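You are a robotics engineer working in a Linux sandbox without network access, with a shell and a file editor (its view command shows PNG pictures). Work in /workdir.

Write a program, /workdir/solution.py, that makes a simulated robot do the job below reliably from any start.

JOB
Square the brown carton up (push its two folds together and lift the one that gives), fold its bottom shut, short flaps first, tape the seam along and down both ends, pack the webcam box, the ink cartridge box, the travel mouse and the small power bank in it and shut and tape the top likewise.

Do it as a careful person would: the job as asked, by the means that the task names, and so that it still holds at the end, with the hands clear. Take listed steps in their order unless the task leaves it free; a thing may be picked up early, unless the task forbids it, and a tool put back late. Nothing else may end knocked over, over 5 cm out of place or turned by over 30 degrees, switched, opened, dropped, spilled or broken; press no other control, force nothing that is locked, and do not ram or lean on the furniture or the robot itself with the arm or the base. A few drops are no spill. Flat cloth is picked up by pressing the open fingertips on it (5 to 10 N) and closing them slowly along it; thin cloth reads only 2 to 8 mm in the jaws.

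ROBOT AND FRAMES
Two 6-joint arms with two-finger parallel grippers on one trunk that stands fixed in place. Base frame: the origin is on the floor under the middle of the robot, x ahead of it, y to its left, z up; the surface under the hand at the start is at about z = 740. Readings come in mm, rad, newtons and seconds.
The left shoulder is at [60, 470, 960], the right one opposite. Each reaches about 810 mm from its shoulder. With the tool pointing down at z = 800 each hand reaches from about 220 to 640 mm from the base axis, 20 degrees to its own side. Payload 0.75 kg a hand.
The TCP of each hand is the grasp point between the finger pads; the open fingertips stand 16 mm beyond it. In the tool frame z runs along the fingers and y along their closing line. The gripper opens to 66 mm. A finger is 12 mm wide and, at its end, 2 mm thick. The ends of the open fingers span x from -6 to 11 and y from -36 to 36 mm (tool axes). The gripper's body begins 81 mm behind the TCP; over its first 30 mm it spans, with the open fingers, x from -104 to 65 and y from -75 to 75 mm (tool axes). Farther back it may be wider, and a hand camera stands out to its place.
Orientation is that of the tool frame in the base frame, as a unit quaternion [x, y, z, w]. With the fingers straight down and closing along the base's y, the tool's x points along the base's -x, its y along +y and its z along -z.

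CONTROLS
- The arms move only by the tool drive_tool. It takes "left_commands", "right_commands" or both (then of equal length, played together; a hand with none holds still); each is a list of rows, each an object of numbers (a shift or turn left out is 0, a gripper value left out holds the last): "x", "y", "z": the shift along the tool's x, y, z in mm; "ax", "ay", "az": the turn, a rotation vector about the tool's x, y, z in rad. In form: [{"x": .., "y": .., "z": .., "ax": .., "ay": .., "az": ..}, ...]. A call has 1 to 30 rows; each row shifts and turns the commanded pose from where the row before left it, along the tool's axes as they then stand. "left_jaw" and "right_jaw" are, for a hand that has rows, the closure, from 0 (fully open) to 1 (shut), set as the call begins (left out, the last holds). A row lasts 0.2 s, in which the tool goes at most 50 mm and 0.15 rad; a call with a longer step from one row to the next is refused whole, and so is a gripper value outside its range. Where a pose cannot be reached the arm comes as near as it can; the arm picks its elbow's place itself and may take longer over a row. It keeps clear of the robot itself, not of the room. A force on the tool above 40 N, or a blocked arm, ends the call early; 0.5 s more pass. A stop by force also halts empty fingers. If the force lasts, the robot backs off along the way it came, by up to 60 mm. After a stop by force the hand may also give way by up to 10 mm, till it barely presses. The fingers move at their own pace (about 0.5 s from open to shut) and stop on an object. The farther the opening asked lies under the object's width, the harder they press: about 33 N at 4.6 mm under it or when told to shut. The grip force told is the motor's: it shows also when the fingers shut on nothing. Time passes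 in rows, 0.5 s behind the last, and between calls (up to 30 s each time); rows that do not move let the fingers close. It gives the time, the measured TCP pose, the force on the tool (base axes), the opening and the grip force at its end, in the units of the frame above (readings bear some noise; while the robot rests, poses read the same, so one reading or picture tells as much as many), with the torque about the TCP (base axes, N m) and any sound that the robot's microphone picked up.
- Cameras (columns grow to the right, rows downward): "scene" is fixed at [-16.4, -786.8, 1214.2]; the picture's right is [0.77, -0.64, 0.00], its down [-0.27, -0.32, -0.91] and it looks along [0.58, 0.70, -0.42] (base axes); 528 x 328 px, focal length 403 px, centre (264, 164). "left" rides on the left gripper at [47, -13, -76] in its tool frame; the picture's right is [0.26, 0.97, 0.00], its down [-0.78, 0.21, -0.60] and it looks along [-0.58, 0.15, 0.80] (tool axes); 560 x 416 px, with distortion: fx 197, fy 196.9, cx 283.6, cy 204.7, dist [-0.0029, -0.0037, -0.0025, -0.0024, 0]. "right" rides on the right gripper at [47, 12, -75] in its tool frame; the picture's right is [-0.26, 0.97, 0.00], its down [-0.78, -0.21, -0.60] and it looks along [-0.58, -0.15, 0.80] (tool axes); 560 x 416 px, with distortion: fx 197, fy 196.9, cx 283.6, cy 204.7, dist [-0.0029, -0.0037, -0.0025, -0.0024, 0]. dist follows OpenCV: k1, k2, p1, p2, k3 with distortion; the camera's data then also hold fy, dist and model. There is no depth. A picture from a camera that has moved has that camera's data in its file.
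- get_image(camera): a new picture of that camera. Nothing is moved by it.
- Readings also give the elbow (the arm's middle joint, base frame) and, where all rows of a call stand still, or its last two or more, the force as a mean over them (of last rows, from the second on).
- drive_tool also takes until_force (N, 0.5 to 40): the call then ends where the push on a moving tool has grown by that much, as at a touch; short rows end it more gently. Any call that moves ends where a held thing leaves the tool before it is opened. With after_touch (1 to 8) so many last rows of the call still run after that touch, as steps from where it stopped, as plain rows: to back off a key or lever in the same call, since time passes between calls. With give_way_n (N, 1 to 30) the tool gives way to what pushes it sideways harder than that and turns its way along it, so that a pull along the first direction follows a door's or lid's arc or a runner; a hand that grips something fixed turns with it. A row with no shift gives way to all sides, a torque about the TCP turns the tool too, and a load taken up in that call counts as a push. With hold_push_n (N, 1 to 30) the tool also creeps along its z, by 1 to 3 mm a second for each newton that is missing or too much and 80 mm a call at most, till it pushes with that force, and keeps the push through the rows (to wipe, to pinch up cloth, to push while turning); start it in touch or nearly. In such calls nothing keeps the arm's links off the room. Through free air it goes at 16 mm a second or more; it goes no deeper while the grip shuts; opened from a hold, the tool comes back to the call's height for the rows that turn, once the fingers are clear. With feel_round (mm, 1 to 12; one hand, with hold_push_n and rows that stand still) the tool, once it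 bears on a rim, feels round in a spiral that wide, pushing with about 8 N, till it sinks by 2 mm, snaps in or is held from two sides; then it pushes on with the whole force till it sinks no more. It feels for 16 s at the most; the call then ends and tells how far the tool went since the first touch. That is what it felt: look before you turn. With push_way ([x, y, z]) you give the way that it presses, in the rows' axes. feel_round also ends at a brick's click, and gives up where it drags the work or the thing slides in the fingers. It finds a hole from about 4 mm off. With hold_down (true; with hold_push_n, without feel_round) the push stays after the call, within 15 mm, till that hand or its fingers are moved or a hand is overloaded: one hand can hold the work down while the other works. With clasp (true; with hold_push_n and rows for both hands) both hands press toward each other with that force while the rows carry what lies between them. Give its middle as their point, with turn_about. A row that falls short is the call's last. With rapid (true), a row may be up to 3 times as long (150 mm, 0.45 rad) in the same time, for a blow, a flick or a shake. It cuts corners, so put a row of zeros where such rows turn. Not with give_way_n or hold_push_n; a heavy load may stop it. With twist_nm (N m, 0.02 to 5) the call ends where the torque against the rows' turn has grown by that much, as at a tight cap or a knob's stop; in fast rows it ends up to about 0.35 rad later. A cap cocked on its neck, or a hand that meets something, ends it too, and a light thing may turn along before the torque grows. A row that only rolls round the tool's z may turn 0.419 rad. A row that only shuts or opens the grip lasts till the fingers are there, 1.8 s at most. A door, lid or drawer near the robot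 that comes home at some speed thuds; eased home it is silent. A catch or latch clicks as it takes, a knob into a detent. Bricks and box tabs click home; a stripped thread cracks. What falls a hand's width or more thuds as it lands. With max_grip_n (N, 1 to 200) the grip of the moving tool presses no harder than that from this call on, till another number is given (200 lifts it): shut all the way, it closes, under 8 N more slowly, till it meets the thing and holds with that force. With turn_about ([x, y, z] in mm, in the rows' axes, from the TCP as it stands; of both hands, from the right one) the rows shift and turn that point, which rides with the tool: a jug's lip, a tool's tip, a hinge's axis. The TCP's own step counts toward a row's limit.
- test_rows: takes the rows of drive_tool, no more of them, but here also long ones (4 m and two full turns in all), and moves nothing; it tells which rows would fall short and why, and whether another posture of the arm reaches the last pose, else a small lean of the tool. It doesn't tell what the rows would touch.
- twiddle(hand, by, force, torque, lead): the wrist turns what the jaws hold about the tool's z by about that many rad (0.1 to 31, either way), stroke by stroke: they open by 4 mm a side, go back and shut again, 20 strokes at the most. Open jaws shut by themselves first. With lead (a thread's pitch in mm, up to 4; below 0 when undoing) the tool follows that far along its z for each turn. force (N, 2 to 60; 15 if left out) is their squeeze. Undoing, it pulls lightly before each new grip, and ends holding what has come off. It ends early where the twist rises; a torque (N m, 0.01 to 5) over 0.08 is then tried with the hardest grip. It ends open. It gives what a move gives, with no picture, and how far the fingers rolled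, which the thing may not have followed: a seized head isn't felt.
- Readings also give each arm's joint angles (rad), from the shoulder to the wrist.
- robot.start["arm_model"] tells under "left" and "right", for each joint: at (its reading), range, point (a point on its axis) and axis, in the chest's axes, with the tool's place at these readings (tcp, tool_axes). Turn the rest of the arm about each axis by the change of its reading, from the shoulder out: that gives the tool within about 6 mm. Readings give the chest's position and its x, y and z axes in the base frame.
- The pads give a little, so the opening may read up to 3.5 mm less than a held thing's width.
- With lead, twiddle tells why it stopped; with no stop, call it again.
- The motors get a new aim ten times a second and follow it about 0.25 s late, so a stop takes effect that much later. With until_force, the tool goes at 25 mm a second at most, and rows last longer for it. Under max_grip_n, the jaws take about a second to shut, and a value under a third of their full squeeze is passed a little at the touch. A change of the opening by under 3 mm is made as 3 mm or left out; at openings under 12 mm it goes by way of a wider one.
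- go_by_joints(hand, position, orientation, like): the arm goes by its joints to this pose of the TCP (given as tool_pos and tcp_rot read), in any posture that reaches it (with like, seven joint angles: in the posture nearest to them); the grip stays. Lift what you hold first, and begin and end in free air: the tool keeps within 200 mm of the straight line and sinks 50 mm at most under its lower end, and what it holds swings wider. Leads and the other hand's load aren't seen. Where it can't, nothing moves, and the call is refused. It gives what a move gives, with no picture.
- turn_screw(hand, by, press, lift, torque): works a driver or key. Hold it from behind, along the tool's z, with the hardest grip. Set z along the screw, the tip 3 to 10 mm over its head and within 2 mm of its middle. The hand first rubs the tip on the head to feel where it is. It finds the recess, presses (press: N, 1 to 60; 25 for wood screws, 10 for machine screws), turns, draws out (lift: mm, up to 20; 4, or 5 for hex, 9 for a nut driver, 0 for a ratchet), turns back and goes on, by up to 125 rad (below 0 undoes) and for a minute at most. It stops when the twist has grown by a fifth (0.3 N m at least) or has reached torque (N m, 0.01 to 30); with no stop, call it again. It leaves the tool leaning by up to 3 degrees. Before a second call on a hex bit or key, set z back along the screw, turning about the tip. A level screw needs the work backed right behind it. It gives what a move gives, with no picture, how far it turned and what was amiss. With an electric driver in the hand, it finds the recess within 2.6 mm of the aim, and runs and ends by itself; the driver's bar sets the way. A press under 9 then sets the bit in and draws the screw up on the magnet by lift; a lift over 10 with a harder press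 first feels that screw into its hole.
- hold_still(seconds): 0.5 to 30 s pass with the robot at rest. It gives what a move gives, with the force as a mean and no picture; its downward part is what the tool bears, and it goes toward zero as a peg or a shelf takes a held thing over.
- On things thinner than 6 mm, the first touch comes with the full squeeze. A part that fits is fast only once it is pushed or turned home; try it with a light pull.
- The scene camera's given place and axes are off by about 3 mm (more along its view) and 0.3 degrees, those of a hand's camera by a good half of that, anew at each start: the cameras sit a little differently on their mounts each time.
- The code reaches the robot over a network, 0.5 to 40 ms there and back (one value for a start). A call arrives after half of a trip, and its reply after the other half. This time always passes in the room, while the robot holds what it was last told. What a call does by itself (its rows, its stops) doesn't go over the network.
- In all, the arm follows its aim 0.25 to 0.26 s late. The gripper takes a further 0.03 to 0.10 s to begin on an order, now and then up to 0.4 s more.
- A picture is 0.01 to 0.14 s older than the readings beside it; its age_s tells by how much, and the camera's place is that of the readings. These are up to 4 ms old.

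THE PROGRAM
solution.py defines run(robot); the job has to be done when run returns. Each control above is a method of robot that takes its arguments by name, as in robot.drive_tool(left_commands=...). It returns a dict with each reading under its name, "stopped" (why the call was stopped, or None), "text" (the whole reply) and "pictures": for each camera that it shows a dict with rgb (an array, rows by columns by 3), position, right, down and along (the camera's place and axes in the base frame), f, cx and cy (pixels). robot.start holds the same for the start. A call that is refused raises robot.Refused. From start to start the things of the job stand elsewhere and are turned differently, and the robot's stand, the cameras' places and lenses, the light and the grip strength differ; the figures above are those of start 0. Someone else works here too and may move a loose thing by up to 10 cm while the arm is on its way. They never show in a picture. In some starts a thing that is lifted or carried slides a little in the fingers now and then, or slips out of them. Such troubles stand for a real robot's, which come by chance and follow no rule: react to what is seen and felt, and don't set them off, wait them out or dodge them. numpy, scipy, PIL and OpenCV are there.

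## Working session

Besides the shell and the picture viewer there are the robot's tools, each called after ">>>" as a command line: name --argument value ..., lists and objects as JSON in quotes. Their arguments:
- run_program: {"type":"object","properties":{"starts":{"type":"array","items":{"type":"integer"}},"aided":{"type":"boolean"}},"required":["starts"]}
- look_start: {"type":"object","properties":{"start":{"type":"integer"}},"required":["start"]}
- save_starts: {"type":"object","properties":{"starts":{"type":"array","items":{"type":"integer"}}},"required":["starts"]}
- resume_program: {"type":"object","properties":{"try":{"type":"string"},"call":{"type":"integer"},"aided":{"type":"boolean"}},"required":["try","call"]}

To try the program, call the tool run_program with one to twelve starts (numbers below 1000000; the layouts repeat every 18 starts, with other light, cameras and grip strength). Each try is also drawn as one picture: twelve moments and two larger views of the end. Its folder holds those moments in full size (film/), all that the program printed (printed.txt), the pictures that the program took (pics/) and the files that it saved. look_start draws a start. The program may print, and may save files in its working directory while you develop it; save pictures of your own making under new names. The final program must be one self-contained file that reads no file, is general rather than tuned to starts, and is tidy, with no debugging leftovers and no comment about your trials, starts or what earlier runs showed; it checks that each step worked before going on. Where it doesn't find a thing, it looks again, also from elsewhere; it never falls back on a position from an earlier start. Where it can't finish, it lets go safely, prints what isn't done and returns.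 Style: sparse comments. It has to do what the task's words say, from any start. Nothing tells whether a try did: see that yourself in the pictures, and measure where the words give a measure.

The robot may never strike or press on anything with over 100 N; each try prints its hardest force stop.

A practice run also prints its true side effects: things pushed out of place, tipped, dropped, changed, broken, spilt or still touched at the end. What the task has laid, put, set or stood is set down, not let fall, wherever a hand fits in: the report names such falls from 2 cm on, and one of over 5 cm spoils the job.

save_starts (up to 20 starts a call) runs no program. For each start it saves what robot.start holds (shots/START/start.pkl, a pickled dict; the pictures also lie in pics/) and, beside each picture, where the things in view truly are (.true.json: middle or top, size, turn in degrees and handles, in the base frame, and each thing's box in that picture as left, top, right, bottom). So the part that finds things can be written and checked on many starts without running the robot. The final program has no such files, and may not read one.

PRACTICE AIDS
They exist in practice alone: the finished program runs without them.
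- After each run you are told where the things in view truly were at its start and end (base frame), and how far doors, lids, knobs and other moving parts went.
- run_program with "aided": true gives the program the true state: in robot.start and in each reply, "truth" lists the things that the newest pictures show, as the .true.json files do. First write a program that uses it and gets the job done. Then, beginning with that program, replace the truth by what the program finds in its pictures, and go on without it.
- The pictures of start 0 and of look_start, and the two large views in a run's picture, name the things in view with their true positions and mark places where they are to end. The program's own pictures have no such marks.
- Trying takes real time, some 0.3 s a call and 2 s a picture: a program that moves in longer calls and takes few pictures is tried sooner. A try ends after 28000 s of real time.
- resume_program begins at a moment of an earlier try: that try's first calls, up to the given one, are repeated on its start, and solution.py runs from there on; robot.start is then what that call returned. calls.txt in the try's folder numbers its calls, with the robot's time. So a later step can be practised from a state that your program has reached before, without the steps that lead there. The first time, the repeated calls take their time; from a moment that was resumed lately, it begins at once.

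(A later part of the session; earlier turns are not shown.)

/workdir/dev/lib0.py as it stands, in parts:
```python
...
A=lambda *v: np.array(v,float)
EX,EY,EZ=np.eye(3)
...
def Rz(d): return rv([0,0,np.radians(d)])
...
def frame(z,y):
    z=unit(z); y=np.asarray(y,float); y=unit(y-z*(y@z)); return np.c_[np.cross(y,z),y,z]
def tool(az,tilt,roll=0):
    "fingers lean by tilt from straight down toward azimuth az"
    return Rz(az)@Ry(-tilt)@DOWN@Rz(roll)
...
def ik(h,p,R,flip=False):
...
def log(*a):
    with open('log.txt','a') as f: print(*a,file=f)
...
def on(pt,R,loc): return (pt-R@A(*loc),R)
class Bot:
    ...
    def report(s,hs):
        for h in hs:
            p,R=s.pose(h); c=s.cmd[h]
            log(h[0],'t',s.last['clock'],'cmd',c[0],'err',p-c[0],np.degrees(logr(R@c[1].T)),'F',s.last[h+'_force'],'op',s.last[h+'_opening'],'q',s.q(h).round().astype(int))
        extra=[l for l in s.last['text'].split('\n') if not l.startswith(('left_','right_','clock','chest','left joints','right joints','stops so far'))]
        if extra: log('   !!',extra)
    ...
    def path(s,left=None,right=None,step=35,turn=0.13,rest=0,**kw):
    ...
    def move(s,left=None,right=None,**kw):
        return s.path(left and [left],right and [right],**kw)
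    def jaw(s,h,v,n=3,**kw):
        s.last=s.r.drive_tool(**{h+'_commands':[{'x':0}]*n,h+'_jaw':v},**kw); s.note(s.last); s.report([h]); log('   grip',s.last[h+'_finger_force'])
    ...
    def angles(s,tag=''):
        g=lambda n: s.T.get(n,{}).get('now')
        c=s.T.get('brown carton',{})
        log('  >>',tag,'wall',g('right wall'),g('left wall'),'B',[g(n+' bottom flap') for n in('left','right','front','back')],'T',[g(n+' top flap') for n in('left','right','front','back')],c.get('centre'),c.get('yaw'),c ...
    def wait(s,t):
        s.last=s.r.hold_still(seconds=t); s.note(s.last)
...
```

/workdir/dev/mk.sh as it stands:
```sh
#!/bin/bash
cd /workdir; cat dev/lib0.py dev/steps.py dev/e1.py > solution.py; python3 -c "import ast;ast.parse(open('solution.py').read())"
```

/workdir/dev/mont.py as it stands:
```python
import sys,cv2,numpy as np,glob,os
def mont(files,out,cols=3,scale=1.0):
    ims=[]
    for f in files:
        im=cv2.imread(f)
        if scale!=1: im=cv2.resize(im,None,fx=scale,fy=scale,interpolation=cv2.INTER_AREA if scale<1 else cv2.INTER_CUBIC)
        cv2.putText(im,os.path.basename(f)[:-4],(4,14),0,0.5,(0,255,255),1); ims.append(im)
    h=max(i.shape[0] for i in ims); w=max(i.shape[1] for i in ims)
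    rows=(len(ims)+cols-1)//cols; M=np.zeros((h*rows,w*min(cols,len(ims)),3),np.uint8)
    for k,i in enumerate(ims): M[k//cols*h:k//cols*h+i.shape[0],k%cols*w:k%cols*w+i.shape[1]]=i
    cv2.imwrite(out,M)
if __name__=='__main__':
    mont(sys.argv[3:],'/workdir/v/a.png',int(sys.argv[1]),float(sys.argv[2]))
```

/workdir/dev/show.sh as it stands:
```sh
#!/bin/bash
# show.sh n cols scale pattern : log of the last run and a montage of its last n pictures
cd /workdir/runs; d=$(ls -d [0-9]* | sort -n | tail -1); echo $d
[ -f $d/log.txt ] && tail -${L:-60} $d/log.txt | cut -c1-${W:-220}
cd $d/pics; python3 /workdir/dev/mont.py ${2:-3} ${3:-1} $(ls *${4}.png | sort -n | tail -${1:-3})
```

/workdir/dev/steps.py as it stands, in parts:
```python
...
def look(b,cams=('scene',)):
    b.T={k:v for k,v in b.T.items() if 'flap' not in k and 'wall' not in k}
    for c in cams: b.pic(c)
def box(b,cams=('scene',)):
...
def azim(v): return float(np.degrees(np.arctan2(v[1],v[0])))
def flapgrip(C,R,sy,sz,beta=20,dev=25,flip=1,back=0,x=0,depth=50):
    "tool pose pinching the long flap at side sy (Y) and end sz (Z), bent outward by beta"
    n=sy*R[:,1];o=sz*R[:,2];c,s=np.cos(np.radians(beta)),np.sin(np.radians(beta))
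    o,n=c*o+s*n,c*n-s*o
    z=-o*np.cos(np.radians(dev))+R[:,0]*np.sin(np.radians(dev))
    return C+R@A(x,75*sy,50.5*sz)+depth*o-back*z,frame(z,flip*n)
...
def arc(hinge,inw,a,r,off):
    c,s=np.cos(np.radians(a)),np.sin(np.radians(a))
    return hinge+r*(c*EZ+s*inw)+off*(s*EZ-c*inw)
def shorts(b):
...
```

```bash
cd /workdir; W=130 L=50 dev/show.sh 8 4 0.7 scene; tail -1 runs/030*/calls.txt
```

```text
030_start17
  box [404.2 -54.6 825. ] X [   3.2 -100.    -0. ] Z [ 99.5   3.1 -10. ] n 7 res 1.6
  >> pinch wall 84.0 84.0 B [0.0, -0.0, 0.1, -7.0] T [None, -0.0, 4.0, 0.0] None None None
  box [357.7  -8.6 872. ] X [ -0.9 -99.8   5.5] Z [ -0.4  -5.5 -99.8] n 7 res 2.0
  >> hang wall 87.8 87.8 B [0.0, -0.0, 0.1, 0.6] T [None, -0.0, 1.0, 0.0] [281.0, -5.0, 872.0] -91.0 90
  box [358.  -12.6 867.5] X [  -0.7 -100.     1.3] Z [  -0.1   -1.3 -100. ] n 7 res 1.7
  >> down wall 86.4 86.4 B [0.0, -0.0, 0.1, 0.9] T [None, -0.0, 1.0, 0.0] [281.0, -7.0, 868.0] -90.0 90
l t 123.5 cmd [436.7  -0.2 966.5] err [-2.  -9.8 35.7] [-3.9 -1.9 -0.1] F [1.0, -0.1, -0.3] op 39.7 q [ 43  34  59  31  62 -56]
   !! ["left hand out of reach, approached as far as the arm can: row 1 (row 1: the arm can't take that pose from this posture; sh
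   grip 0.0
  box [357.9 -13.8 866.4] X [  -0.5 -100.     0.2] Z [  -0.1   -0.1 -100. ] n 7 res 2.0
l t 127.9 cmd [ 361.8  155.2 1042. ] err [-2.2  0.  -3. ] [-4.2 -2.2 -0.9] F [8.4, -5.8, 2.2] op 0.0 q [ 34   1 100  31  61  22]
r t 127.9 cmd [ 360.  -182.8 1042.5] err [-2.3 -5.6  0.8] [-0.7 -0.2  0.1] F [-7.5, -5.2, -3.4] op 0.0 q [ 32  -1 100  27  67  25]
l t 129.0 cmd [361.7 130.2 977.1] err [ 2.7 -1.6  8.4] [-4.9 -2.7  0.3] F [1.4, -0.4, 4.1] op 0.0 q [ 37   6 104  34  50  19]
r t 129.0 cmd [ 360.2 -157.8  977.5] err [ 2.6 -1.6  7.9] [ 0.  -0.8 -0.5] F [0.9, 1.2, 3.8] op 0.0 q [ 35   4 104  29  56  22]
l t 130.4 cmd [361.5  96.5 976.3] err [0.8 4.5 3.7] [-4.1 -2.   0.4] F [-6.3, 10.2, -0.2] op 0.0 q [ 41  10 100  32  50  24]
r t 130.4 cmd [ 360.4 -124.1  976.7] err [ 2.4 -8.1  1.5] [-0.8 -0.1 -0.6] F [-7.5, -9.7, 0.4] op 0.0 q [ 39   8 101  27  55  27]
  box [360.3 -16.1 866.4] X [  -0.1 -100.     0.2] Z [   0.    -0.2 -100. ] n 7 res 1.3
  >> 10 wall 86.2 86.2 B [8.4, 7.7, 0.1, 0.9] T [None, -0.0, 1.0, 1.4] [284.0, -11.0, 866.0] -90.0 90
l t 131.6 cmd [361.4  80.2 970.4] err [6.8 8.5 5.5] [-4.  -2.3  1. ] F [-6.1, 13.1, 0.3] op 0.0 q [42 12 97 31 49 26]
r t 131.6 cmd [ 360.4 -107.8  970.7] err [  6.1 -10.1   3.4] [-0.7 -0.4 -0.9] F [-6.9, -11.5, 1.8] op 0.0 q [40 10 98 27 54 28]
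  box [362.7 -16.4 866.4] X [   0.3 -100.     0.2] Z [  -0.1   -0.2 -100. ] n 7 res 1.5
  >> 30 wall 86.2 86.2 B [22.6, 26.3, 0.1, 0.9] T [None, -0.0, 0.5, 3.3] [286.0, -12.0, 866.0] -90.0 90
l t 132.8 cmd [361.3  64.2 955.8] err [6.3 6.7 7.7] [-4.  -2.3  0.7] F [-5.5, 10.8, 1.0] op 0.0 q [44 15 96 31 47 27]
r t 132.8 cmd [360.5 -91.9 956. ] err [ 7.2 -9.8  6. ] [-0.5 -0.7 -1. ] F [-6.0, -10.2, 2.5] op 0.0 q [42 13 97 27 52 29]
  box [363.  -16.5 866.4] X [   0.2 -100.     0.1] Z [  -0.    -0.1 -100. ] n 7 res 1.6
  >> 55 wall 86.3 86.3 B [48.2, 50.8, -0.4, -0.6] T [None, -0.0, 0.5, 3.3] [286.0, -12.0, 866.0] -90.0 90
l t 133.9 cmd [361.3  54.7 936.5] err [ 7.5  2.8 10.4] [-4.3 -2.5  0.6] F [-6.8, 11.7, 0.9] op 0.0 q [46 19 91 24 49 33]
r t 133.9 cmd [360.6 -82.3 936.7] err [ 7.  -8.8  7.7] [-0.  -0.9 -1. ] F [-6.5, -12.1, 4.8] op 0.0 q [44 16 94 21 52 35]
  box [363.7 -16.4 866.4] X [  -0.8 -100.     0.2] Z [  -0.1   -0.2 -100. ] n 7 res 1.4
  >> 80 wall 87.0 87.0 B [73.0, 75.8, -1.2, -1.7] T [None, -0.0, 0.4, 3.3] [287.0, -12.0, 866.0] -90.0 90
l t 135.3 cmd [361.3  54.9 915.2] err [ 7.2 -1.5 12.3] [-4.6 -2.5  0.7] F [-5.4, 7.9, 3.8] op 0.0 q [47 21 90 21 48 36]
r t 135.3 cmd [360.6 -82.5 915.4] err [ 6.2 -6.1  8.6] [ 0.  -1.  -0.7] F [-5.9, -8.7, 3.3] op 0.0 q [45 19 94 18 52 37]
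  box [363.  -16.1 866.4] X [  -0.8 -100.     0.2] Z [  -0.    -0.2 -100. ] n 7 res 1.7
  >> 105 wall 87.4 87.4 B [96.1, 102.4, -1.2, -1.5] T [None, -0.0, 0.8, 2.5] [286.0, -12.0, 866.0] -91.0 90
l t 136.5 cmd [361.3  61.7 899.7] err [ 7.3 -7.8 17.8] [-5.4 -2.7  0.3] F [1.3, 0.1, 6.9] op 0.0 q [48 23 90 20 48 36]
r t 136.5 cmd [360.5 -89.3 899.9] err [ 6.2 -0.1 13.8] [ 0.9 -1.2 -0.1] F [2.4, -0.3, 6.7] op 0.0 q [46 20 94 17 51 37]
  box [363.  -16.1 866.4] X [  -0.8 -100.     0.2] Z [  -0.    -0.2 -100. ] n 7 res 1.7
  >> 125 wall 87.4 87.4 B [107.4, 114.7, -1.2, -1.5] T [None, -0.0, 0.8, 2.5] [286.0, -12.0, 866.0] -91.0 90
l t 137.8 cmd [361.4  74.  887.4] err [  4.5 -14.7  16.6] [-5.5 -2.8  0.1] F [1.4, -3.5, 5.5] op 0.0 q [47 23 93 21 45 34]
r t 137.8 cmd [ 360.5 -101.6  887.6] err [ 2.3  4.1 10. ] [ 0.6 -0.9 -0.1] F [3.6, 5.4, 5.6] op 0.0 q [45 20 97 18 49 35]
  box [360.3 -16.1 866.4] X [  -0.9 -100.     0.2] Z [   0.    -0.2 -100. ] n 7 res 1.3
  >> 145 wall 87.4 87.4 B [123.8, 136.4, -1.2, -1.5] T [None, -0.0, 2.9, 0.3] [284.0, -12.0, 866.0] -91.0 90
l t 139.6 cmd [361.3  54.1 932.2] err [ 0.3 -2.8 -2.2] [-3.2 -1.5  0.4] F [1.2, -1.3, -2.8] op 0.0 q [47 21 92 24 48 34]
r t 139.6 cmd [360.6 -81.8 932.4] err [ 0.7 -4.4 -7. ] [-1.6  0.5 -0.2] F [-0.2, -0.5, -4.6] op 0.0 q [45 19 94 21 52 35]
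  box [358.  -16.5 866.4] X [  -1.6 -100.     0.1] Z [  -0.    -0.1 -100. ] n 7 res 1.6
  >> back wall 87.4 87.4 B [93.1, 99.7, -1.2, -1.5] T [None, -0.0, 2.4, 0.2] [281.0, -12.0, 866.0] -91.0 90
l t 141.5 cmd [ 361.1   15.2 1034.5] err [-1.4  3.9 -2.5] [-3.2 -1.5  0.2] F [0.7, 1.0, -5.7] op 0.0 q [49 19 76 23 60 41]
r t 141.5 cmd [ 360.8  -42.8 1034.5] err [ 1.2 -2.6 -5.5] [-1.3  0.1 -0.1] F [-3.6, -4.9, -5.8] op 0.0 q [47 17 77 21 65 42]
  box [358.7 -17.4 866.4] X [  -1.6 -100.     0.2] Z [  -0.1   -0.2 -100. ] n 7 res 1.4
  >> off wall 87.4 87.4 B [64.7, 71.2, -1.2, -1.5] T [None, -0.0, 1.7, 0.3] [282.0, -13.0, 866.0] -91.0 90
93 141.6 s get_image
```

View /workdir/v/a.png

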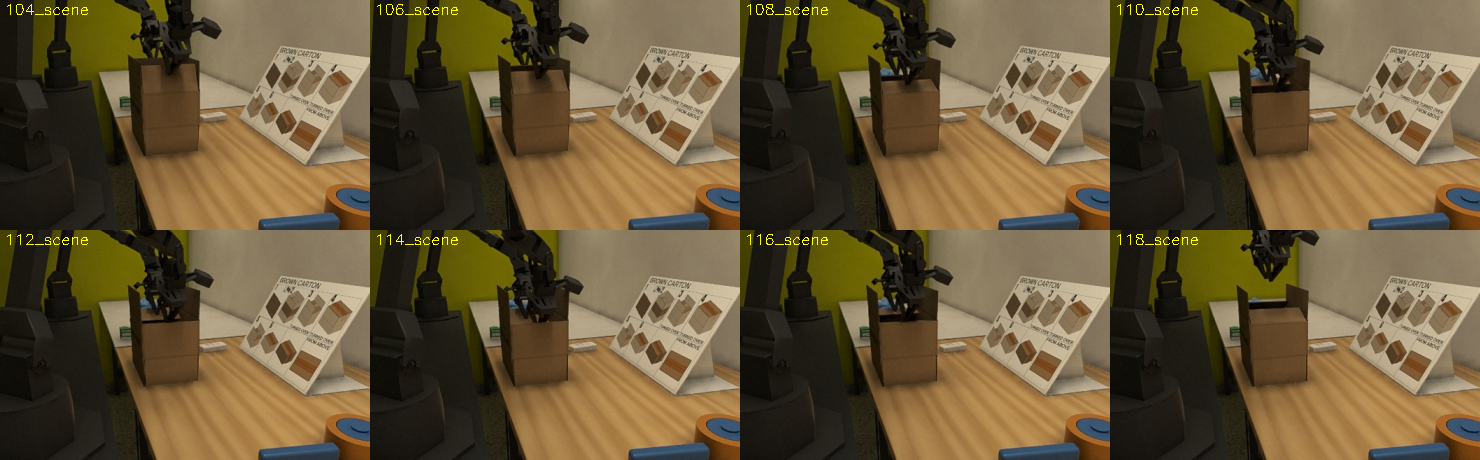

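```bash
cd /workdir
python3 - <<'E'
s=open('dev/steps.py').read()
s+='''def turnbox(b,to,yaw_to):
    C,R=box(b);sz=1 if R[2,2]>0 else -1;sy=1 if R[0,1]>0 else -1
    X=R[:,0];sx=1 if X[1]<0 else -1;d=yaw_to-azim(sx*X)
    G=lambda C,R,**k: flapgrip(C,R,sy,sz,flip=-sy*-sz*sx,beta=0,dev=30*sx,depth=52,**k)
    log(ik('left',*G(C,R)))
    b.move(left=G(C,R,back=70),right=(A(380,-380,1000),tool(20,0)),left_jaw=.3)
    b.move(left=G(C,R),step=15,rest=1);b.jaw('left',1,4)
    C1=A(*to,C[2]);b.path(left=[G(C+f*(C1-C)+8*EZ,Rz(f*d)@R) for f in(.3,.6,1)]+[G(C1,Rz(d)@R)],step=20,turn=.1,rest=1)
    b.jaw('left',.3,3);b.move(left=G(C1,Rz(d)@R,back=70))
def longs(b):
    C,R=box(b);X=R[:,0]*np.sign(R[0,0]);Y=np.cross(EZ,X);yaw=azim(X)
    RL=tool(yaw-10,25,0);RL=frame(tool(yaw-20,28)[:,2],Y);RR=tool(yaw+85,25,90)
    RL=tool(yaw,30)
    def P(al,ar,r=42,off=0):
        return dict(left=on(arc(C-45*X+75*Y+50*EZ,-Y,al,r,off),RL,(9,33,16)),right=on(arc(C+60*X-75*Y+50*EZ,Y,ar,r+8,off),RR,TIP))
    k=P(0,0,115,25);log(ik('left',*k['left']),ik('right',*k['right']))
    b.move(**k,left_jaw=0,right_jaw=1);b.move(**P(0,0,42,22),rest=1)
    for al,ar in ((10,10),(25,30),(45,55),(65,85),(85,100),(110,100)):
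        b.move(**P(al,ar),step=12,rest=1);box(b);b.angles(al)
        if b.last['stopped']: break
'''
open('dev/steps.py','w').write(s)
E
cat > dev/e1.py <<'E'
def run(robot):
    b=Bot(robot);b.quiet=True
    turnbox(b,(385,-40),-25);b.quiet=False
    longs(b)
E
dev/mk.sh
cat > /tmp/c.py <<'E'
exec(open('/workdir/dev/lib0.py').read())
exec(open('/workdir/dev/steps.py').read())
C=A(359,-17,866);R=np.c_[A(0,-1,0),A(-1,0,0),-EZ]
sz=-1;sy=-1;sx=1
for f in (0,.5,1):
  print(ik('left',*flapgrip(C+f*A(26,-23,0),Rz(65*f)@R,sy,sz,flip=-sy*-sz*sx,beta=0,dev=30,depth=52)),ik('left',*flapgrip(C+f*A(26,-23,0),Rz(65*f)@R,sy,sz,flip=1,beta=0,dev=30,depth=52,back=70)))
C=A(385,-40,866);yaw=-25;X=Rz(yaw)@EX;Y=np.cross(EZ,X)
for a,r,off in((0,115,25),(0,42,22),(50,42,0),(100,42,0)):
  print(ik('left',*on(arc(C-45*X+75*Y+50*EZ,-Y,a,r,off),tool(yaw,30),(9,33,16))),ik('right',*on(arc(C+60*X-75*Y+50*EZ,Y,a,r+8,off),tool(yaw+85,25,90),TIP)))
E
python3 /tmp/c.py
```

```text
[ 46.   40.   52.   22.2  67.2 -48.9] [ 43.3  33.3  52.   22.2  74.3 -48.9]
[ 49.3  29.   70.9   5.3  50.4 -10.5] [ 48.7  20.1  73.5   5.3  56.8 -10.5]
[ 56.4  26.3  75.4 -18.9  53.6  39.3] [ 58.7  18.5  76.  -18.4  61.2  39.1]
[ 60.2  17.5  73.6 -18.6  64.9  39.6] [38.4  3.2 90.9 10.1 62.8 65.7]
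[ 60.6  19.8  84.3 -21.4  52.8  45.1] [ 38.6   6.3 101.2  11.6  49.7  62.9]
[ 65.8  27.   75.6 -23.2  56.   50.3] [42.2 17.1 89.4  9.7 50.  67.5]
[ 66.6  30.1  77.3 -24.9  52.   53.5] [42.7 21.6 90.8 10.4 44.1 66.8]
```

>>> resume_program --try "030_start17" --call 93 --aided true

```text
start 17: the program ran to its end; ended at 163 s after 18 calls; force stops 1, the hardest at 40 N; side effects: spares carton back bottom is still touched; spares carton front bottom is still touched; picture: runs/031_start17/film.png
truly, at the start (base frame, mm): brown carton middle [430.0, -156.0, 742.0], turned -78.0 degrees; webcam box middle [330.0, 61.0, 765.0], turned -174.0 degrees; brown carton inside top [386.0, -165.0, 818.0], turned -78.0 degrees; ink cartridge box middle [507.0, 255.0, 764.0], turned 125.0 degrees; travel mouse middle [452.0, 78.0, 756.0], turned -115.0 degrees; small power bank middle [588.0, 127.0, 751.0], turned 7.0 degrees; brown carton left wall middle [422.0, -122.0, 748.0], turned to 2.0 degrees (shut 90.0, open 0.0); brown carton left bottom flap middle [339.0, -139.0, 748.0], turned to 0.0 degrees (shut 90.0, open 0.0); brown carton back bottom flap middle [374.0, -321.0, 751.0], turned to 0.0 degrees (shut 90.0, open 0.0); brown carton front bottom flap middle [343.0, -175.0, 742.0], turned to 0.0 degrees (shut 90.0, open 0.0); brown carton back wall middle [461.0, -303.0, 751.0], turned to 178.0 degrees (shut 90.0, open 0.0); brown carton left top flap middle [505.0, -104.0, 748.0], turned to 0.0 degrees (shut 90.0, open 0.0); brown carton right bottom flap middle [385.0, -355.0, 744.0], turned to -0.0 degrees (shut 90.0, open 0.0); brown carton right wall middle [468.0, -337.0, 744.0], turned to 2.0 degrees (shut 90.0, open 0.0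); brown carton front top flap middle [517.0, -138.0, 742.0], turned to 0.0 degrees (shut 90.0, open 0.0); brown carton back top flap middle [548.0, -284.0, 751.0], turned to 0.0 degrees (shut 90.0, open 0.0)
truly, at the end (base frame, mm): brown carton middle [413.0, -121.0, 866.0], turned -4.0 degrees; webcam box middle [324.0, 394.0, 765.0], turned 180.0 degrees; ink cartridge box middle [507.0, 255.0, 764.0], turned 125.0 degrees; travel mouse middle [447.0, 394.0, 756.0], turned -91.0 degrees; brown carton front bottom flap middle [413.0, -118.0, 955.0], turned to 4.0 degrees (shut 90.0, open 0.0); brown carton back bottom flap middle [425.0, 30.0, 955.0], turned to 3.7 degrees (shut 90.0, open 0.0); brown carton left bottom flap middle [342.0, -40.0, 929.0], turned to 64.9 degrees (shut 90.0, open 0.0); brown carton right bottom flap middle [495.0, -48.0, 925.0], turned to 71.2 degrees (shut 90.0, open 0.0); brown carton back wall middle [425.0, 32.0, 866.0], turned to 91.1 degrees (shut 90.0, open 0.0); brown carton left wall middle [308.0, -37.0, 866.0], turned to 88.9 degrees (shut 90.0, open 0.0); brown carton right wall middle [531.0, -51.0, 866.0], turned to 88.9 degrees (shut 90.0, open 0.0); brown carton back top flap middle [425.0, 27.0, 778.0], turned to 6.9 degrees (shut 90.0, open 0.0); brown carton front top flap middle [413.0, -123.0, 778.0], turned to -2.5 degrees (shut 90.0, open 0.0); brown carton left top flap middle [308.0, -37.0, 781.0], turned to -0.0 degrees (shut 90.0, open 0.0); brown carton right top flap middle [530.0, -52.0, 781.0], turned to 0.7 degrees (shut 90.0, open 0.0); leaflet middle [768.0, -104.0, 873.0], turned -94.0 degrees
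truly, parts that move: brown carton left wall turns from 90 (shut) to 0 (open) degrees: 2 at the start, 2 to 89.5 on the way, 88.9 at the end; brown carton left bottom flap turns from 90 (shut) to 0 (open) degrees: 0 at the start, 0 to 123.8 on the way, 64.9 at the end; brown carton back bottom flap turns from 90 (shut) to 0 (open) degrees: 0 at the start, -7 to 7.2 on the way, 3.7 at the end; brown carton front bottom flap turns from 90 (shut) to 0 (open) degrees: 0 at the start, -1.2 to 5.6 on the way, 4 at the end; brown carton back wall turns from 90 (shut) to 0 (open) degrees: 178 at the start, 90.5 to 178 on the way, 91.1 at the end; brown carton left top flap turns from 90 (shut) to 0 (open) degrees: 0 at the start, 0 to 0 on the way, -0 at the end; brown carton right bottom flap turns from 90 (shut) to 0 (open) degrees: -0 at the start, -0 to 136.4 on the way, 71.2 at the end; brown carton right wall turns from 90 (shut) to 0 (open) degrees: 2 at the start, 2 to 89.5 on the way, 88.9 at the end
```

```bash
cd /workdir; W=130 L=50 dev/show.sh 6 3 0.9 scene; tail -1 runs/031*/calls.txt
```

```text
031_start17
  box [358.7 -17.4 866.4] X [  -1.6 -100.     0.2] Z [  -0.1   -0.2 -100. ] n 7 res 1.4
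[ 45.9  40.5  51.   22.5  67.9 -49.7]
l t 148.1 cmd [433.7 -18.4 968.8] err [ 2.4 -0.5 15.1] [-0.9 -0.2  0.1] F [-7.3, 8.4, 0.6] op 2.7 q [ 46  40  49  23  69 -49]
   grip 21.3
l t 153.0 cmd [416.5  28.1 968.8] err [ 1.4 -0.1  6.9] [-0.2 -0.4  0.1] F [2.6, -2.9, -1.0] op 46.4 q [ 56  26  75 -19  54  39]
   grip 0.0
  box [382.4 -43.4 866.4] X [ 88.9 -45.7  -0.2] Z [  -0.1    0.1 -100. ] n 7 res 1.5
[ 60.   17.6  73.3 -17.5  64.2  36.9] [39.2  1.5 93.   8.8 62.  68.9]
l t 156.5 cmd [ 372.9   36.8 1049.8] err [ 1.4 -0.   0.3] [0.4 0.1 0.5] F [-0.7, 0.6, -5.3] op 65.9 q [ 60  18  72 -18  65  37]
r t 156.5 cmd [ 389.  -167.1 1053.8] err [-3.3 -1.5  4.8] [1.  0.1 0.2] F [-6.4, -5.8, -3.9] op 0.0 q [39  0 94 10 62 68]
l t 157.9 cmd [371.5  34.2 976.8] err [ 2.5 -1.  18.4] [-1.2 -0.7  0.1] F [1.7, -0.3, 3.6] op 65.9 q [ 60  19  83 -20  53  41]
r t 157.9 cmd [ 390.4 -164.4  980.8] err [ 1.9  1.4 11.4] [ 1.5 -0.8 -0.5] F [0.4, 0.2, 3.9] op 0.0 q [ 39   4 103  11  49  67]
l t 159.2 cmd [358.1   8.1 976.2] err [ 8.3  7.9 11.3] [-0.1 -0.5  1.1] F [-5.2, 14.7, -1.7] op 65.9 q [ 62  22  78 -21  56  44]
r t 159.2 cmd [ 404.4 -137.1  980. ] err [ 1.9 -6.9  4.9] [ 0.4 -0.4 -0.4] F [-8.4, -11.5, -0.4] op 0.0 q [40  9 97 10 50 68]
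  box [389.8 -42.4 866.4] X [ 91.  -41.4  -0.1] Z [  -0.1    0.1 -100. ] n 7 res 1.6
  >> 10 wall 88.8 88.8 B [64.7, 71.3, 3.8, 5.0] T [0.0, None, 1.1, 0.4] [357.0, -112.0, 866.0] -25.0 90
l t 160.4 cmd [353.3  -1.2 972.9] err [16.2 15.2 13.7] [ 0.5 -0.8  2.3] F [-6.8, 22.5, 1.2] op 65.9 q [ 63  23  77 -22  57  46]
r t 160.4 cmd [ 411.9 -122.6  974.1] err [  9.3 -16.4   7.6] [-0.1 -0.8 -1.6] F [-9.0, -16.9, 1.6] op 0.0 q [40 11 94  8 50 69]
  box [400.4 -42.  866.4] X [ 94.1 -33.8  -0.2] Z [  -0.2    0.1 -100. ] n 7 res 1.4
  >> 25 wall 89.5 89.5 B [64.8, 71.4, 5.4, 7.1] T [0.0, None, -0.5, 2.1] [374.0, -114.0, 866.0] -20.0 90
l t 161.6 cmd [347.9 -11.8 964.5] err [25.5 23.7 18.7] [ 0.7 -1.1  3.8] F [-8.4, 26.3, 5.9] op 66.2 q [ 63  25  76 -23  58  47]
r t 161.6 cmd [ 419.2 -108.4  959.5] err [ 22.2 -27.4  21.8] [ 0.4 -2.2 -2.9] F [-9.6, -22.1, 12.3] op 0.0 q [39 14 91  8 49 70]
  box [410.5 -42.5 865.6] X [ 97.5 -22.2  -0.1] Z [  -0.3   -1.  -100. ] n 8 res 2.0
  >> 45 wall 89.5 89.5 B [64.9, 71.4, 5.6, 7.2] T [0.0, -0.0, -3.3, 12.0] [393.0, -117.0, 866.0] -13.0 91
l t 163.1 cmd [344.  -19.2 952.6] err [31.7 29.1 24.2] [ 1.1 -1.4  4.7] F [-2.1, 2.8, -1.3] op 65.9 q [ 63  26  75 -24  58  49]
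r t 163.1 cmd [ 423.2 -100.6  935.2] err [ 37.9 -34.9  46.1] [ 2.4 -4.7 -4.7] F [5.9, 3.7, 4.5] op 0.0 q [38 15 90  8 45 70]
   !! ['stopped in row 4 (right hand): the force on the tool passed its limit at 40 N (the readings are from after the stop); the 
  box [419.2 -44.4 866.4] X [99.8 -6.3  0. ] Z [  -0.    -0.3 -100. ] n 8 res 1.9
  >> 65 wall 88.9 88.9 B [64.9, 71.2, 4.0, 3.7] T [-0.0, 0.7, -2.5, 6.9] [413.0, -121.0, 866.0] -4.0 90
111 163.2 s get_image
```

View /workdir/v/a.png

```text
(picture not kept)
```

```bash
cd /workdir
cat > dev/e1.py <<'E'
def run(robot):
    b=Bot(robot);b.quiet=True
    C,R=box(b);X=R[:,0];yaw=azim(X)
    def P(a,r=50,off=0,tl=20):
        return dict(left=on(arc(C-111*X+47*EZ,X,a,r,off),tool(yaw,tl,-90),TIP),right=on(arc(C+111*X+47*EZ,-X,a,r,off),tool(yaw+180,tl,90),TIP))
    def cyc(angs,hold,tag):
        K=[P(a,50,0,tl) for a,tl in angs]
        b.path(left=[k['left'] for k in K],right=[k['right'] for k in K],step=12,rest=1);look(b);b.angles(tag+' in');b.report(('left','right'))
        if hold: b.wait(hold);look(b);b.angles('held')
        K=[P(a,50,0,tl) for a,tl in angs[::-1]]+[P(45,70,0,25)]
        b.path(left=[k['left'] for k in K],right=[k['right'] for k in K],step=15,rest=1);look(b);b.angles('out');b.wait(4);look(b);b.angles('4s')
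    b.move(**P(45,70,0,25))
    A1=[(85,22),(115,20),(145,20)]
    cyc(A1,0,'again');cyc(A1,15,'long')
    cyc([(85,22),(115,15),(145,10),(165,5)],0,'deep')
    cyc([(85,22),(115,15),(145,10),(165,5),(190,0)],0,'deeper')
E
dev/mk.sh
```

```text
(no output)
```

>>> resume_program --try "030_start17" --call 93 --aided true

```text
start 17: the program ran to its end; ended at 200 s after 28 calls; force stops 0; side effects: none; picture: runs/032_start17/film.png
truly, at the start (base frame, mm): brown carton middle [430.0, -156.0, 742.0], turned -78.0 degrees; webcam box middle [330.0, 61.0, 765.0], turned -174.0 degrees; brown carton inside top [386.0, -165.0, 818.0], turned -78.0 degrees; ink cartridge box middle [507.0, 255.0, 764.0], turned 125.0 degrees; travel mouse middle [452.0, 78.0, 756.0], turned -115.0 degrees; small power bank middle [588.0, 127.0, 751.0], turned 7.0 degrees; brown carton left wall middle [422.0, -122.0, 748.0], turned to 2.0 degrees (shut 90.0, open 0.0); brown carton left bottom flap middle [339.0, -139.0, 748.0], turned to 0.0 degrees (shut 90.0, open 0.0); brown carton back bottom flap middle [374.0, -321.0, 751.0], turned to 0.0 degrees (shut 90.0, open 0.0); brown carton front bottom flap middle [343.0, -175.0, 742.0], turned to 0.0 degrees (shut 90.0, open 0.0); brown carton back wall middle [461.0, -303.0, 751.0], turned to 178.0 degrees (shut 90.0, open 0.0); brown carton left top flap middle [505.0, -104.0, 748.0], turned to 0.0 degrees (shut 90.0, open 0.0); brown carton right bottom flap middle [385.0, -355.0, 744.0], turned to -0.0 degrees (shut 90.0, open 0.0); brown carton right wall middle [468.0, -337.0, 744.0], turned to 2.0 degrees (shut 90.0, open 0.0); brown carton front top flap middle [517.0, -138.0, 742.0],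 turned to 0.0 degrees (shut 90.0, open 0.0); brown carton back top flap middle [548.0, -284.0, 751.0], turned to 0.0 degrees (shut 90.0, open 0.0)
truly, at the end (base frame, mm): brown carton middle [273.0, -16.0, 866.0], turned -91.0 degrees; webcam box middle [324.0, 394.0, 765.0], turned 180.0 degrees; brown carton inside top [350.0, -17.0, 911.0], turned -91.0 degrees; ink cartridge box middle [507.0, 255.0, 764.0], turned 125.0 degrees; travel mouse middle [447.0, 394.0, 756.0], turned -91.0 degrees; small power bank middle [588.0, 127.0, 751.0], turned 7.0 degrees; brown carton right bottom flap middle [350.0, -94.0, 915.0], turned to 87.3 degrees (shut 90.0, open 0.0); brown carton left bottom flap middle [349.0, 53.0, 915.0], turned to 87.4 degrees (shut 90.0, open 0.0); brown carton back bottom flap middle [427.0, -25.0, 955.0], turned to -1.4 degrees (shut 90.0, open 0.0); brown carton front bottom flap middle [272.0, -16.0, 955.0], turned to -1.2 degrees (shut 90.0, open 0.0); brown carton right wall middle [348.0, -132.0, 866.0], turned to 87.4 degrees (shut 90.0, open 0.0); brown carton left wall middle [352.0, 91.0, 866.0], turned to 87.4 degrees (shut 90.0, open 0.0); brown carton back wall middle [426.0, -25.0, 866.0], turned to 92.6 degrees (shut 90.0, open 0.0); brown carton right top flap middle [348.0, -132.0, 782.0], turned to -0.0 degrees (shut 90.0, open 0.0); brown carton left top flap middle [352.0, 91.0, 782.0], turned to -0.0 degrees (shut 90.0, open 0.0); brown carton back top flap middle [425.0, -25.0, 778.0], turned to 1.8 degrees (shut 90.0, open 0.0)
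truly, parts that move: brown carton left wall turns from 90 (shut) to 0 (open) degrees: 2 at the start, 2 to 87.4 on the way, 87.4 at the end; brown carton left bottom flap turns from 90 (shut) to 0 (open) degrees: 0 at the start, 0 to 154 on the way, 87.4 at the end; brown carton back bottom flap turns from 90 (shut) to 0 (open) degrees: 0 at the start, -1.5 to 0 on the way, -1.4 at the end; brown carton front bottom flap turns from 90 (shut) to 0 (open) degrees: 0 at the start, -1.2 to 0 on the way, -1.2 at the end; brown carton back wall turns from 90 (shut) to 0 (open) degrees: 178 at the start, 92.6 to 178 on the way, 92.6 at the end; brown carton left top flap turns from 90 (shut) to 0 (open) degrees: 0 at the start, 0 to 0 on the way, -0 at the end; brown carton right bottom flap turns from 90 (shut) to 0 (open) degrees: -0 at the start, -0 to 153.7 on the way, 87.3 at the end; brown carton right wall turns from 90 (shut) to 0 (open) degrees: 2 at the start, 2 to 87.4 on the way, 87.4 at the end
```

```bash
cd /workdir; W=140 L=50 dev/show.sh 3 3 0.9 scene; tail -1 runs/032*/calls.txt
```

```text
032_start17
  box [358.8 -17.2 866.5] X [  -1.7 -100.    -0. ] Z [   0.1    0.  -100. ] n 7 res 1.7
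  >> again in wall 87.3 87.3 B [125.6, 128.5, -1.2, -1.4] T [0.0, -0.0, None, 0.2] [279.0, -13.0, 866.0] -91.0 90
l t 145.4 cmd [363.3  70.5 887.6] err [ -1.2 -11.3  16.2] [-1.8 -0.8 -0.4] F [4.9, -7.6, 1.9] op 0.0 q [48 24 90 18 51 37]
r t 145.4 cmd [ 360.3 -105.   887.5] err [ 0.1 11.3 14.1] [ 1.9 -0.9  0.1] F [1.4, 5.7, 4.1] op 0.0 q [45 19 98 19 48 35]
  >> out wall 87.4 87.4 B [68.5, 72.3, -1.2, -1.4] T [0.0, -0.0, None, 1.3] [280.0, -13.0, 866.0] -91.0 90
  >> 4s wall 87.4 87.4 B [68.5, 72.3, -1.2, -1.4] T [0.0, -0.0, None, 1.3] [280.0, -13.0, 866.0] -91.0 90
  >> long in wall 87.3 87.3 B [125.1, 126.9, -1.2, -1.4] T [0.0, -0.0, None, 0.5] [278.0, -13.0, 866.0] -91.0 90
l t 155.1 cmd [363.3  70.5 887.6] err [ -1.5 -10.   17.8] [-1.8 -0.9 -0.5] F [3.3, -7.1, 4.5] op 0.0 q [48 24 90 18 51 37]
r t 155.1 cmd [ 360.3 -105.   887.5] err [ 0.2 11.9 15.3] [ 1.9 -1.1  0.3] F [-0.2, 5.1, 5.9] op 0.0 q [46 19 98 19 48 35]
  >> held wall 87.3 87.3 B [127.2, 130.6, -1.2, -1.4] T [0.0, -0.0, None, 0.5] [277.0, -13.0, 866.0] -91.0 90
  >> out wall 87.4 87.4 B [76.6, 76.3, -1.2, -1.4] T [0.0, -0.0, None, 1.3] [279.0, -13.0, 866.0] -91.0 90
  >> 4s wall 87.4 87.4 B [76.6, 76.3, -1.2, -1.4] T [0.0, -0.0, None, 1.3] [279.0, -13.0, 866.0] -91.0 90
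  >> deep in wall 87.2 87.2 B [148.1, 148.2, -1.2, -1.4] T [0.0, -0.0, None, 0.9] [278.0, -13.0, 866.0] -91.0 90
l t 180.9 cmd [363.5  82.2 881.2] err [-1.2 -8.6 17.8] [-2.  -1.  -0.7] F [-5.3, 5.4, 0.9] op 0.0 q [51 28 81  4 65 48]
r t 180.9 cmd [ 360.1 -116.7  881.1] err [ 0.4 10.2 13.2] [ 2.3 -1.4  0.2] F [-0.6, 1.4, 3.3] op 0.0 q [49 23 90  4 60 48]
  >> out wall 87.4 87.4 B [82.0, 81.9, -1.2, -1.4] T [0.0, -0.0, None, 0.8] [279.0, -13.0, 866.0] -91.0 90
  >> 4s wall 87.4 87.4 B [82.0, 81.9, -1.2, -1.4] T [0.0, -0.0, None, 0.8] [279.0, -13.0, 866.0] -91.0 90
  >> deeper in wall 86.9 86.9 B [154.0, 153.7, -1.2, -1.4] T [-0.0, -0.0, None, 0.4] [269.0, -15.0, 866.0] -91.0 90
l t 191.9 cmd [363.9 102.4 880.3] err [-10.9 -27.1  19. ] [-4.2 -1.  -1.6] F [1.9, -14.6, 1.2] op 0.0 q [53 28 81  2 67 49]
r t 191.9 cmd [ 359.7 -136.9  880.2] err [-9.2 26.2 11. ] [ 3.8 -1.   1.2] F [0.2, 12.4, -0.4] op 0.0 q [50 24 90  2 63 49]
  >> out wall 87.4 87.4 B [87.4, 87.3, -1.2, -1.4] T [-0.0, -0.0, None, 1.8] [273.0, -16.0, 866.0] -91.0 90
  >> 4s wall 87.4 87.4 B [87.4, 87.3, -1.2, -1.4] T [-0.0, -0.0, None, 1.8] [273.0, -16.0, 866.0] -91.0 90
121 199.7 s get_image
```

```bash
cd /workdir
python3 - <<'E'
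s=open('dev/e1.py').read()
i=s.index("    A1=")
s=s[:i]+'''    A1=[(85,22),(115,20),(130,20)]
    cyc(A1,15,'a');cyc(A1,30,'b');cyc(A1,60,'c');cyc(A1,120,'d')
'''
s=s.replace("if hold: b.wait(hold);look","if hold: [b.wait(min(hold,30)) for _ in range(max(1,hold//30))];look").replace(";b.report(('left','right'))","").replace("b.wait(4);look(b);b.angles('4s')","b.wait(10);look(b);b.angles('10s')")
open('dev/e1.py','w').write(s)
E
dev/mk.sh
```

```text
(no output)
```

>>> resume_program --try "030_start17" --call 93 --aided true

```text
start 17: the program ran to its end; ended at 434 s after 38 calls; force stops 0; side effects: none; picture: runs/033_start17/film.png
truly, at the start (base frame, mm): brown carton middle [430.0, -156.0, 742.0], turned -78.0 degrees; webcam box middle [330.0, 61.0, 765.0], turned -174.0 degrees; brown carton inside top [386.0, -165.0, 818.0], turned -78.0 degrees; ink cartridge box middle [507.0, 255.0, 764.0], turned 125.0 degrees; travel mouse middle [452.0, 78.0, 756.0], turned -115.0 degrees; small power bank middle [588.0, 127.0, 751.0], turned 7.0 degrees; brown carton left wall middle [422.0, -122.0, 748.0], turned to 2.0 degrees (shut 90.0, open 0.0); brown carton left bottom flap middle [339.0, -139.0, 748.0], turned to 0.0 degrees (shut 90.0, open 0.0); brown carton back bottom flap middle [374.0, -321.0, 751.0], turned to 0.0 degrees (shut 90.0, open 0.0); brown carton front bottom flap middle [343.0, -175.0, 742.0], turned to 0.0 degrees (shut 90.0, open 0.0); brown carton back wall middle [461.0, -303.0, 751.0], turned to 178.0 degrees (shut 90.0, open 0.0); brown carton left top flap middle [505.0, -104.0, 748.0], turned to 0.0 degrees (shut 90.0, open 0.0); brown carton right bottom flap middle [385.0, -355.0, 744.0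], turned to -0.0 degrees (shut 90.0, open 0.0); brown carton right wall middle [468.0, -337.0, 744.0], turned to 2.0 degrees (shut 90.0, open 0.0); brown carton front top flap middle [517.0, -138.0, 742.0], turned to 0.0 degrees (shut 90.0, open 0.0); brown carton back top flap middle [548.0, -284.0, 751.0], turned to 0.0 degrees (shut 90.0, open 0.0)
truly, at the end (base frame, mm): brown carton middle [271.0, -16.0, 866.0], turned -91.0 degrees; webcam box middle [324.0, 394.0, 765.0], turned 180.0 degrees; brown carton inside top [348.0, -18.0, 911.0], turned -91.0 degrees; ink cartridge box middle [507.0, 255.0, 764.0], turned 125.0 degrees; travel mouse middle [447.0, 394.0, 756.0], turned -91.0 degrees; small power bank middle [588.0, 127.0, 751.0], turned 7.0 degrees; brown carton right bottom flap middle [348.0, -97.0, 926.0], turned to 71.2 degrees (shut 90.0, open 0.0); brown carton left bottom flap middle [348.0, 56.0, 929.0], turned to 65.7 degrees (shut 90.0, open 0.0); brown carton back bottom flap middle [426.0, -26.0, 955.0], turned to -1.1 degrees (shut 90.0, open 0.0); brown carton front bottom flap middle [271.0, -16.0, 955.0], turned to -0.9 degrees (shut 90.0, open 0.0); brown carton right wall middle [346.0, -133.0, 866.0], turned to 87.3 degrees (shut 90.0, open 0.0); brown carton left wall middle [351.0, 91.0, 866.0], turned to 87.3 degrees (shut 90.0, open 0.0); brown carton back wall middle [425.0, -26.0, 866.0], turned to 92.7 degrees (shut 90.0, open 0.0); brown carton right top flap middle [346.0, -133.0, 782.0], turned to -0.0 degrees (shut 90.0, open 0.0); brown carton left top flap middle [351.0, 91.0, 782.0], turned to 0.0 degrees (shut 90.0, open 0.0); brown carton back top flap middle [425.0, -26.0, 778.0], turned to 0.2 degrees (shut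 90.0, open 0.0)
truly, parts that move: brown carton left wall turns from 90 (shut) to 0 (open) degrees: 2 at the start, 2 to 87.6 on the way, 87.3 at the end; brown carton left bottom flap turns from 90 (shut) to 0 (open) degrees: 0 at the start, 0 to 115.2 on the way, 65.7 at the end; brown carton back bottom flap turns from 90 (shut) to 0 (open) degrees: 0 at the start, -1.5 to 0 on the way, -1.1 at the end; brown carton front bottom flap turns from 90 (shut) to 0 (open) degrees: 0 at the start, -1.2 to 0 on the way, -0.9 at the end; brown carton back wall turns from 90 (shut) to 0 (open) degrees: 178 at the start, 92.4 to 178 on the way, 92.7 at the end; brown carton left top flap turns from 90 (shut) to 0 (open) degrees: 0 at the start, 0 to 0 on the way, 0 at the end; brown carton right bottom flap turns from 90 (shut) to 0 (open) degrees: -0 at the start, -0 to 120.3 on the way, 71.2 at the end; brown carton right wall turns from 90 (shut) to 0 (open) degrees: 2 at the start, 2 to 87.6 on the way, 87.3 at the end
```

```bash
cd /workdir; W=70 L=50 dev/show.sh 3 3 0.9 scene; tail -1 runs/033*/calls.txt
```

```text
033_start17
  box [358.8 -17.2 866.5] X [  -1.7 -100.    -0. ] Z [   0.1    0.  -1
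  >> a in wall 87.4 87.4 B [107.8, 115.3, -1.2, -1.5] T [0.0, -0.0, No
  >> held wall 87.4 87.4 B [110.5, 118.9, -1.2, -1.4] T [0.0, -0.0, No
  >> out wall 87.3 87.3 B [64.7, 71.2, -1.2, -1.4] T [0.0, -0.0, None,
  >> 10s wall 87.3 87.3 B [64.7, 71.2, -1.2, -1.4] T [0.0, -0.0, None,
  >> b in wall 87.6 87.6 B [106.8, 113.9, -1.2, -1.4] T [0.0, -0.0, No
  >> held wall 87.6 87.6 B [111.3, 119.0, -1.1, -1.4] T [0.0, -0.0, No
  >> out wall 87.3 87.3 B [64.7, 71.2, -1.1, -1.4] T [0.0, -0.0, None,
  >> 10s wall 87.3 87.3 B [64.7, 71.2, -1.1, -1.4] T [0.0, -0.0, None,
  >> c in wall 87.5 87.5 B [107.8, 114.3, -1.1, -1.4] T [0.0, -0.0, No
  >> held wall 87.4 87.4 B [113.6, 120.3, -1.1, -1.3] T [0.0, -0.0, No
  >> out wall 87.4 87.4 B [64.7, 71.2, -1.1, -1.3] T [0.0, -0.0, None,
  >> 10s wall 87.4 87.4 B [64.7, 71.2, -1.1, -1.3] T [0.0, -0.0, None,
  >> d in wall 87.5 87.4 B [108.3, 113.3, -1.1, -1.3] T [0.0, -0.0, No
  >> held wall 87.3 87.3 B [115.2, 119.2, -0.9, -1.1] T [0.0, -0.0, No
  >> out wall 87.3 87.3 B [65.7, 71.2, -0.9, -1.1] T [0.0, -0.0, None,
  >> 10s wall 87.3 87.3 B [65.7, 71.2, -0.9, -1.1] T [0.0, -0.0, None,
131 433.7 s get_image
```

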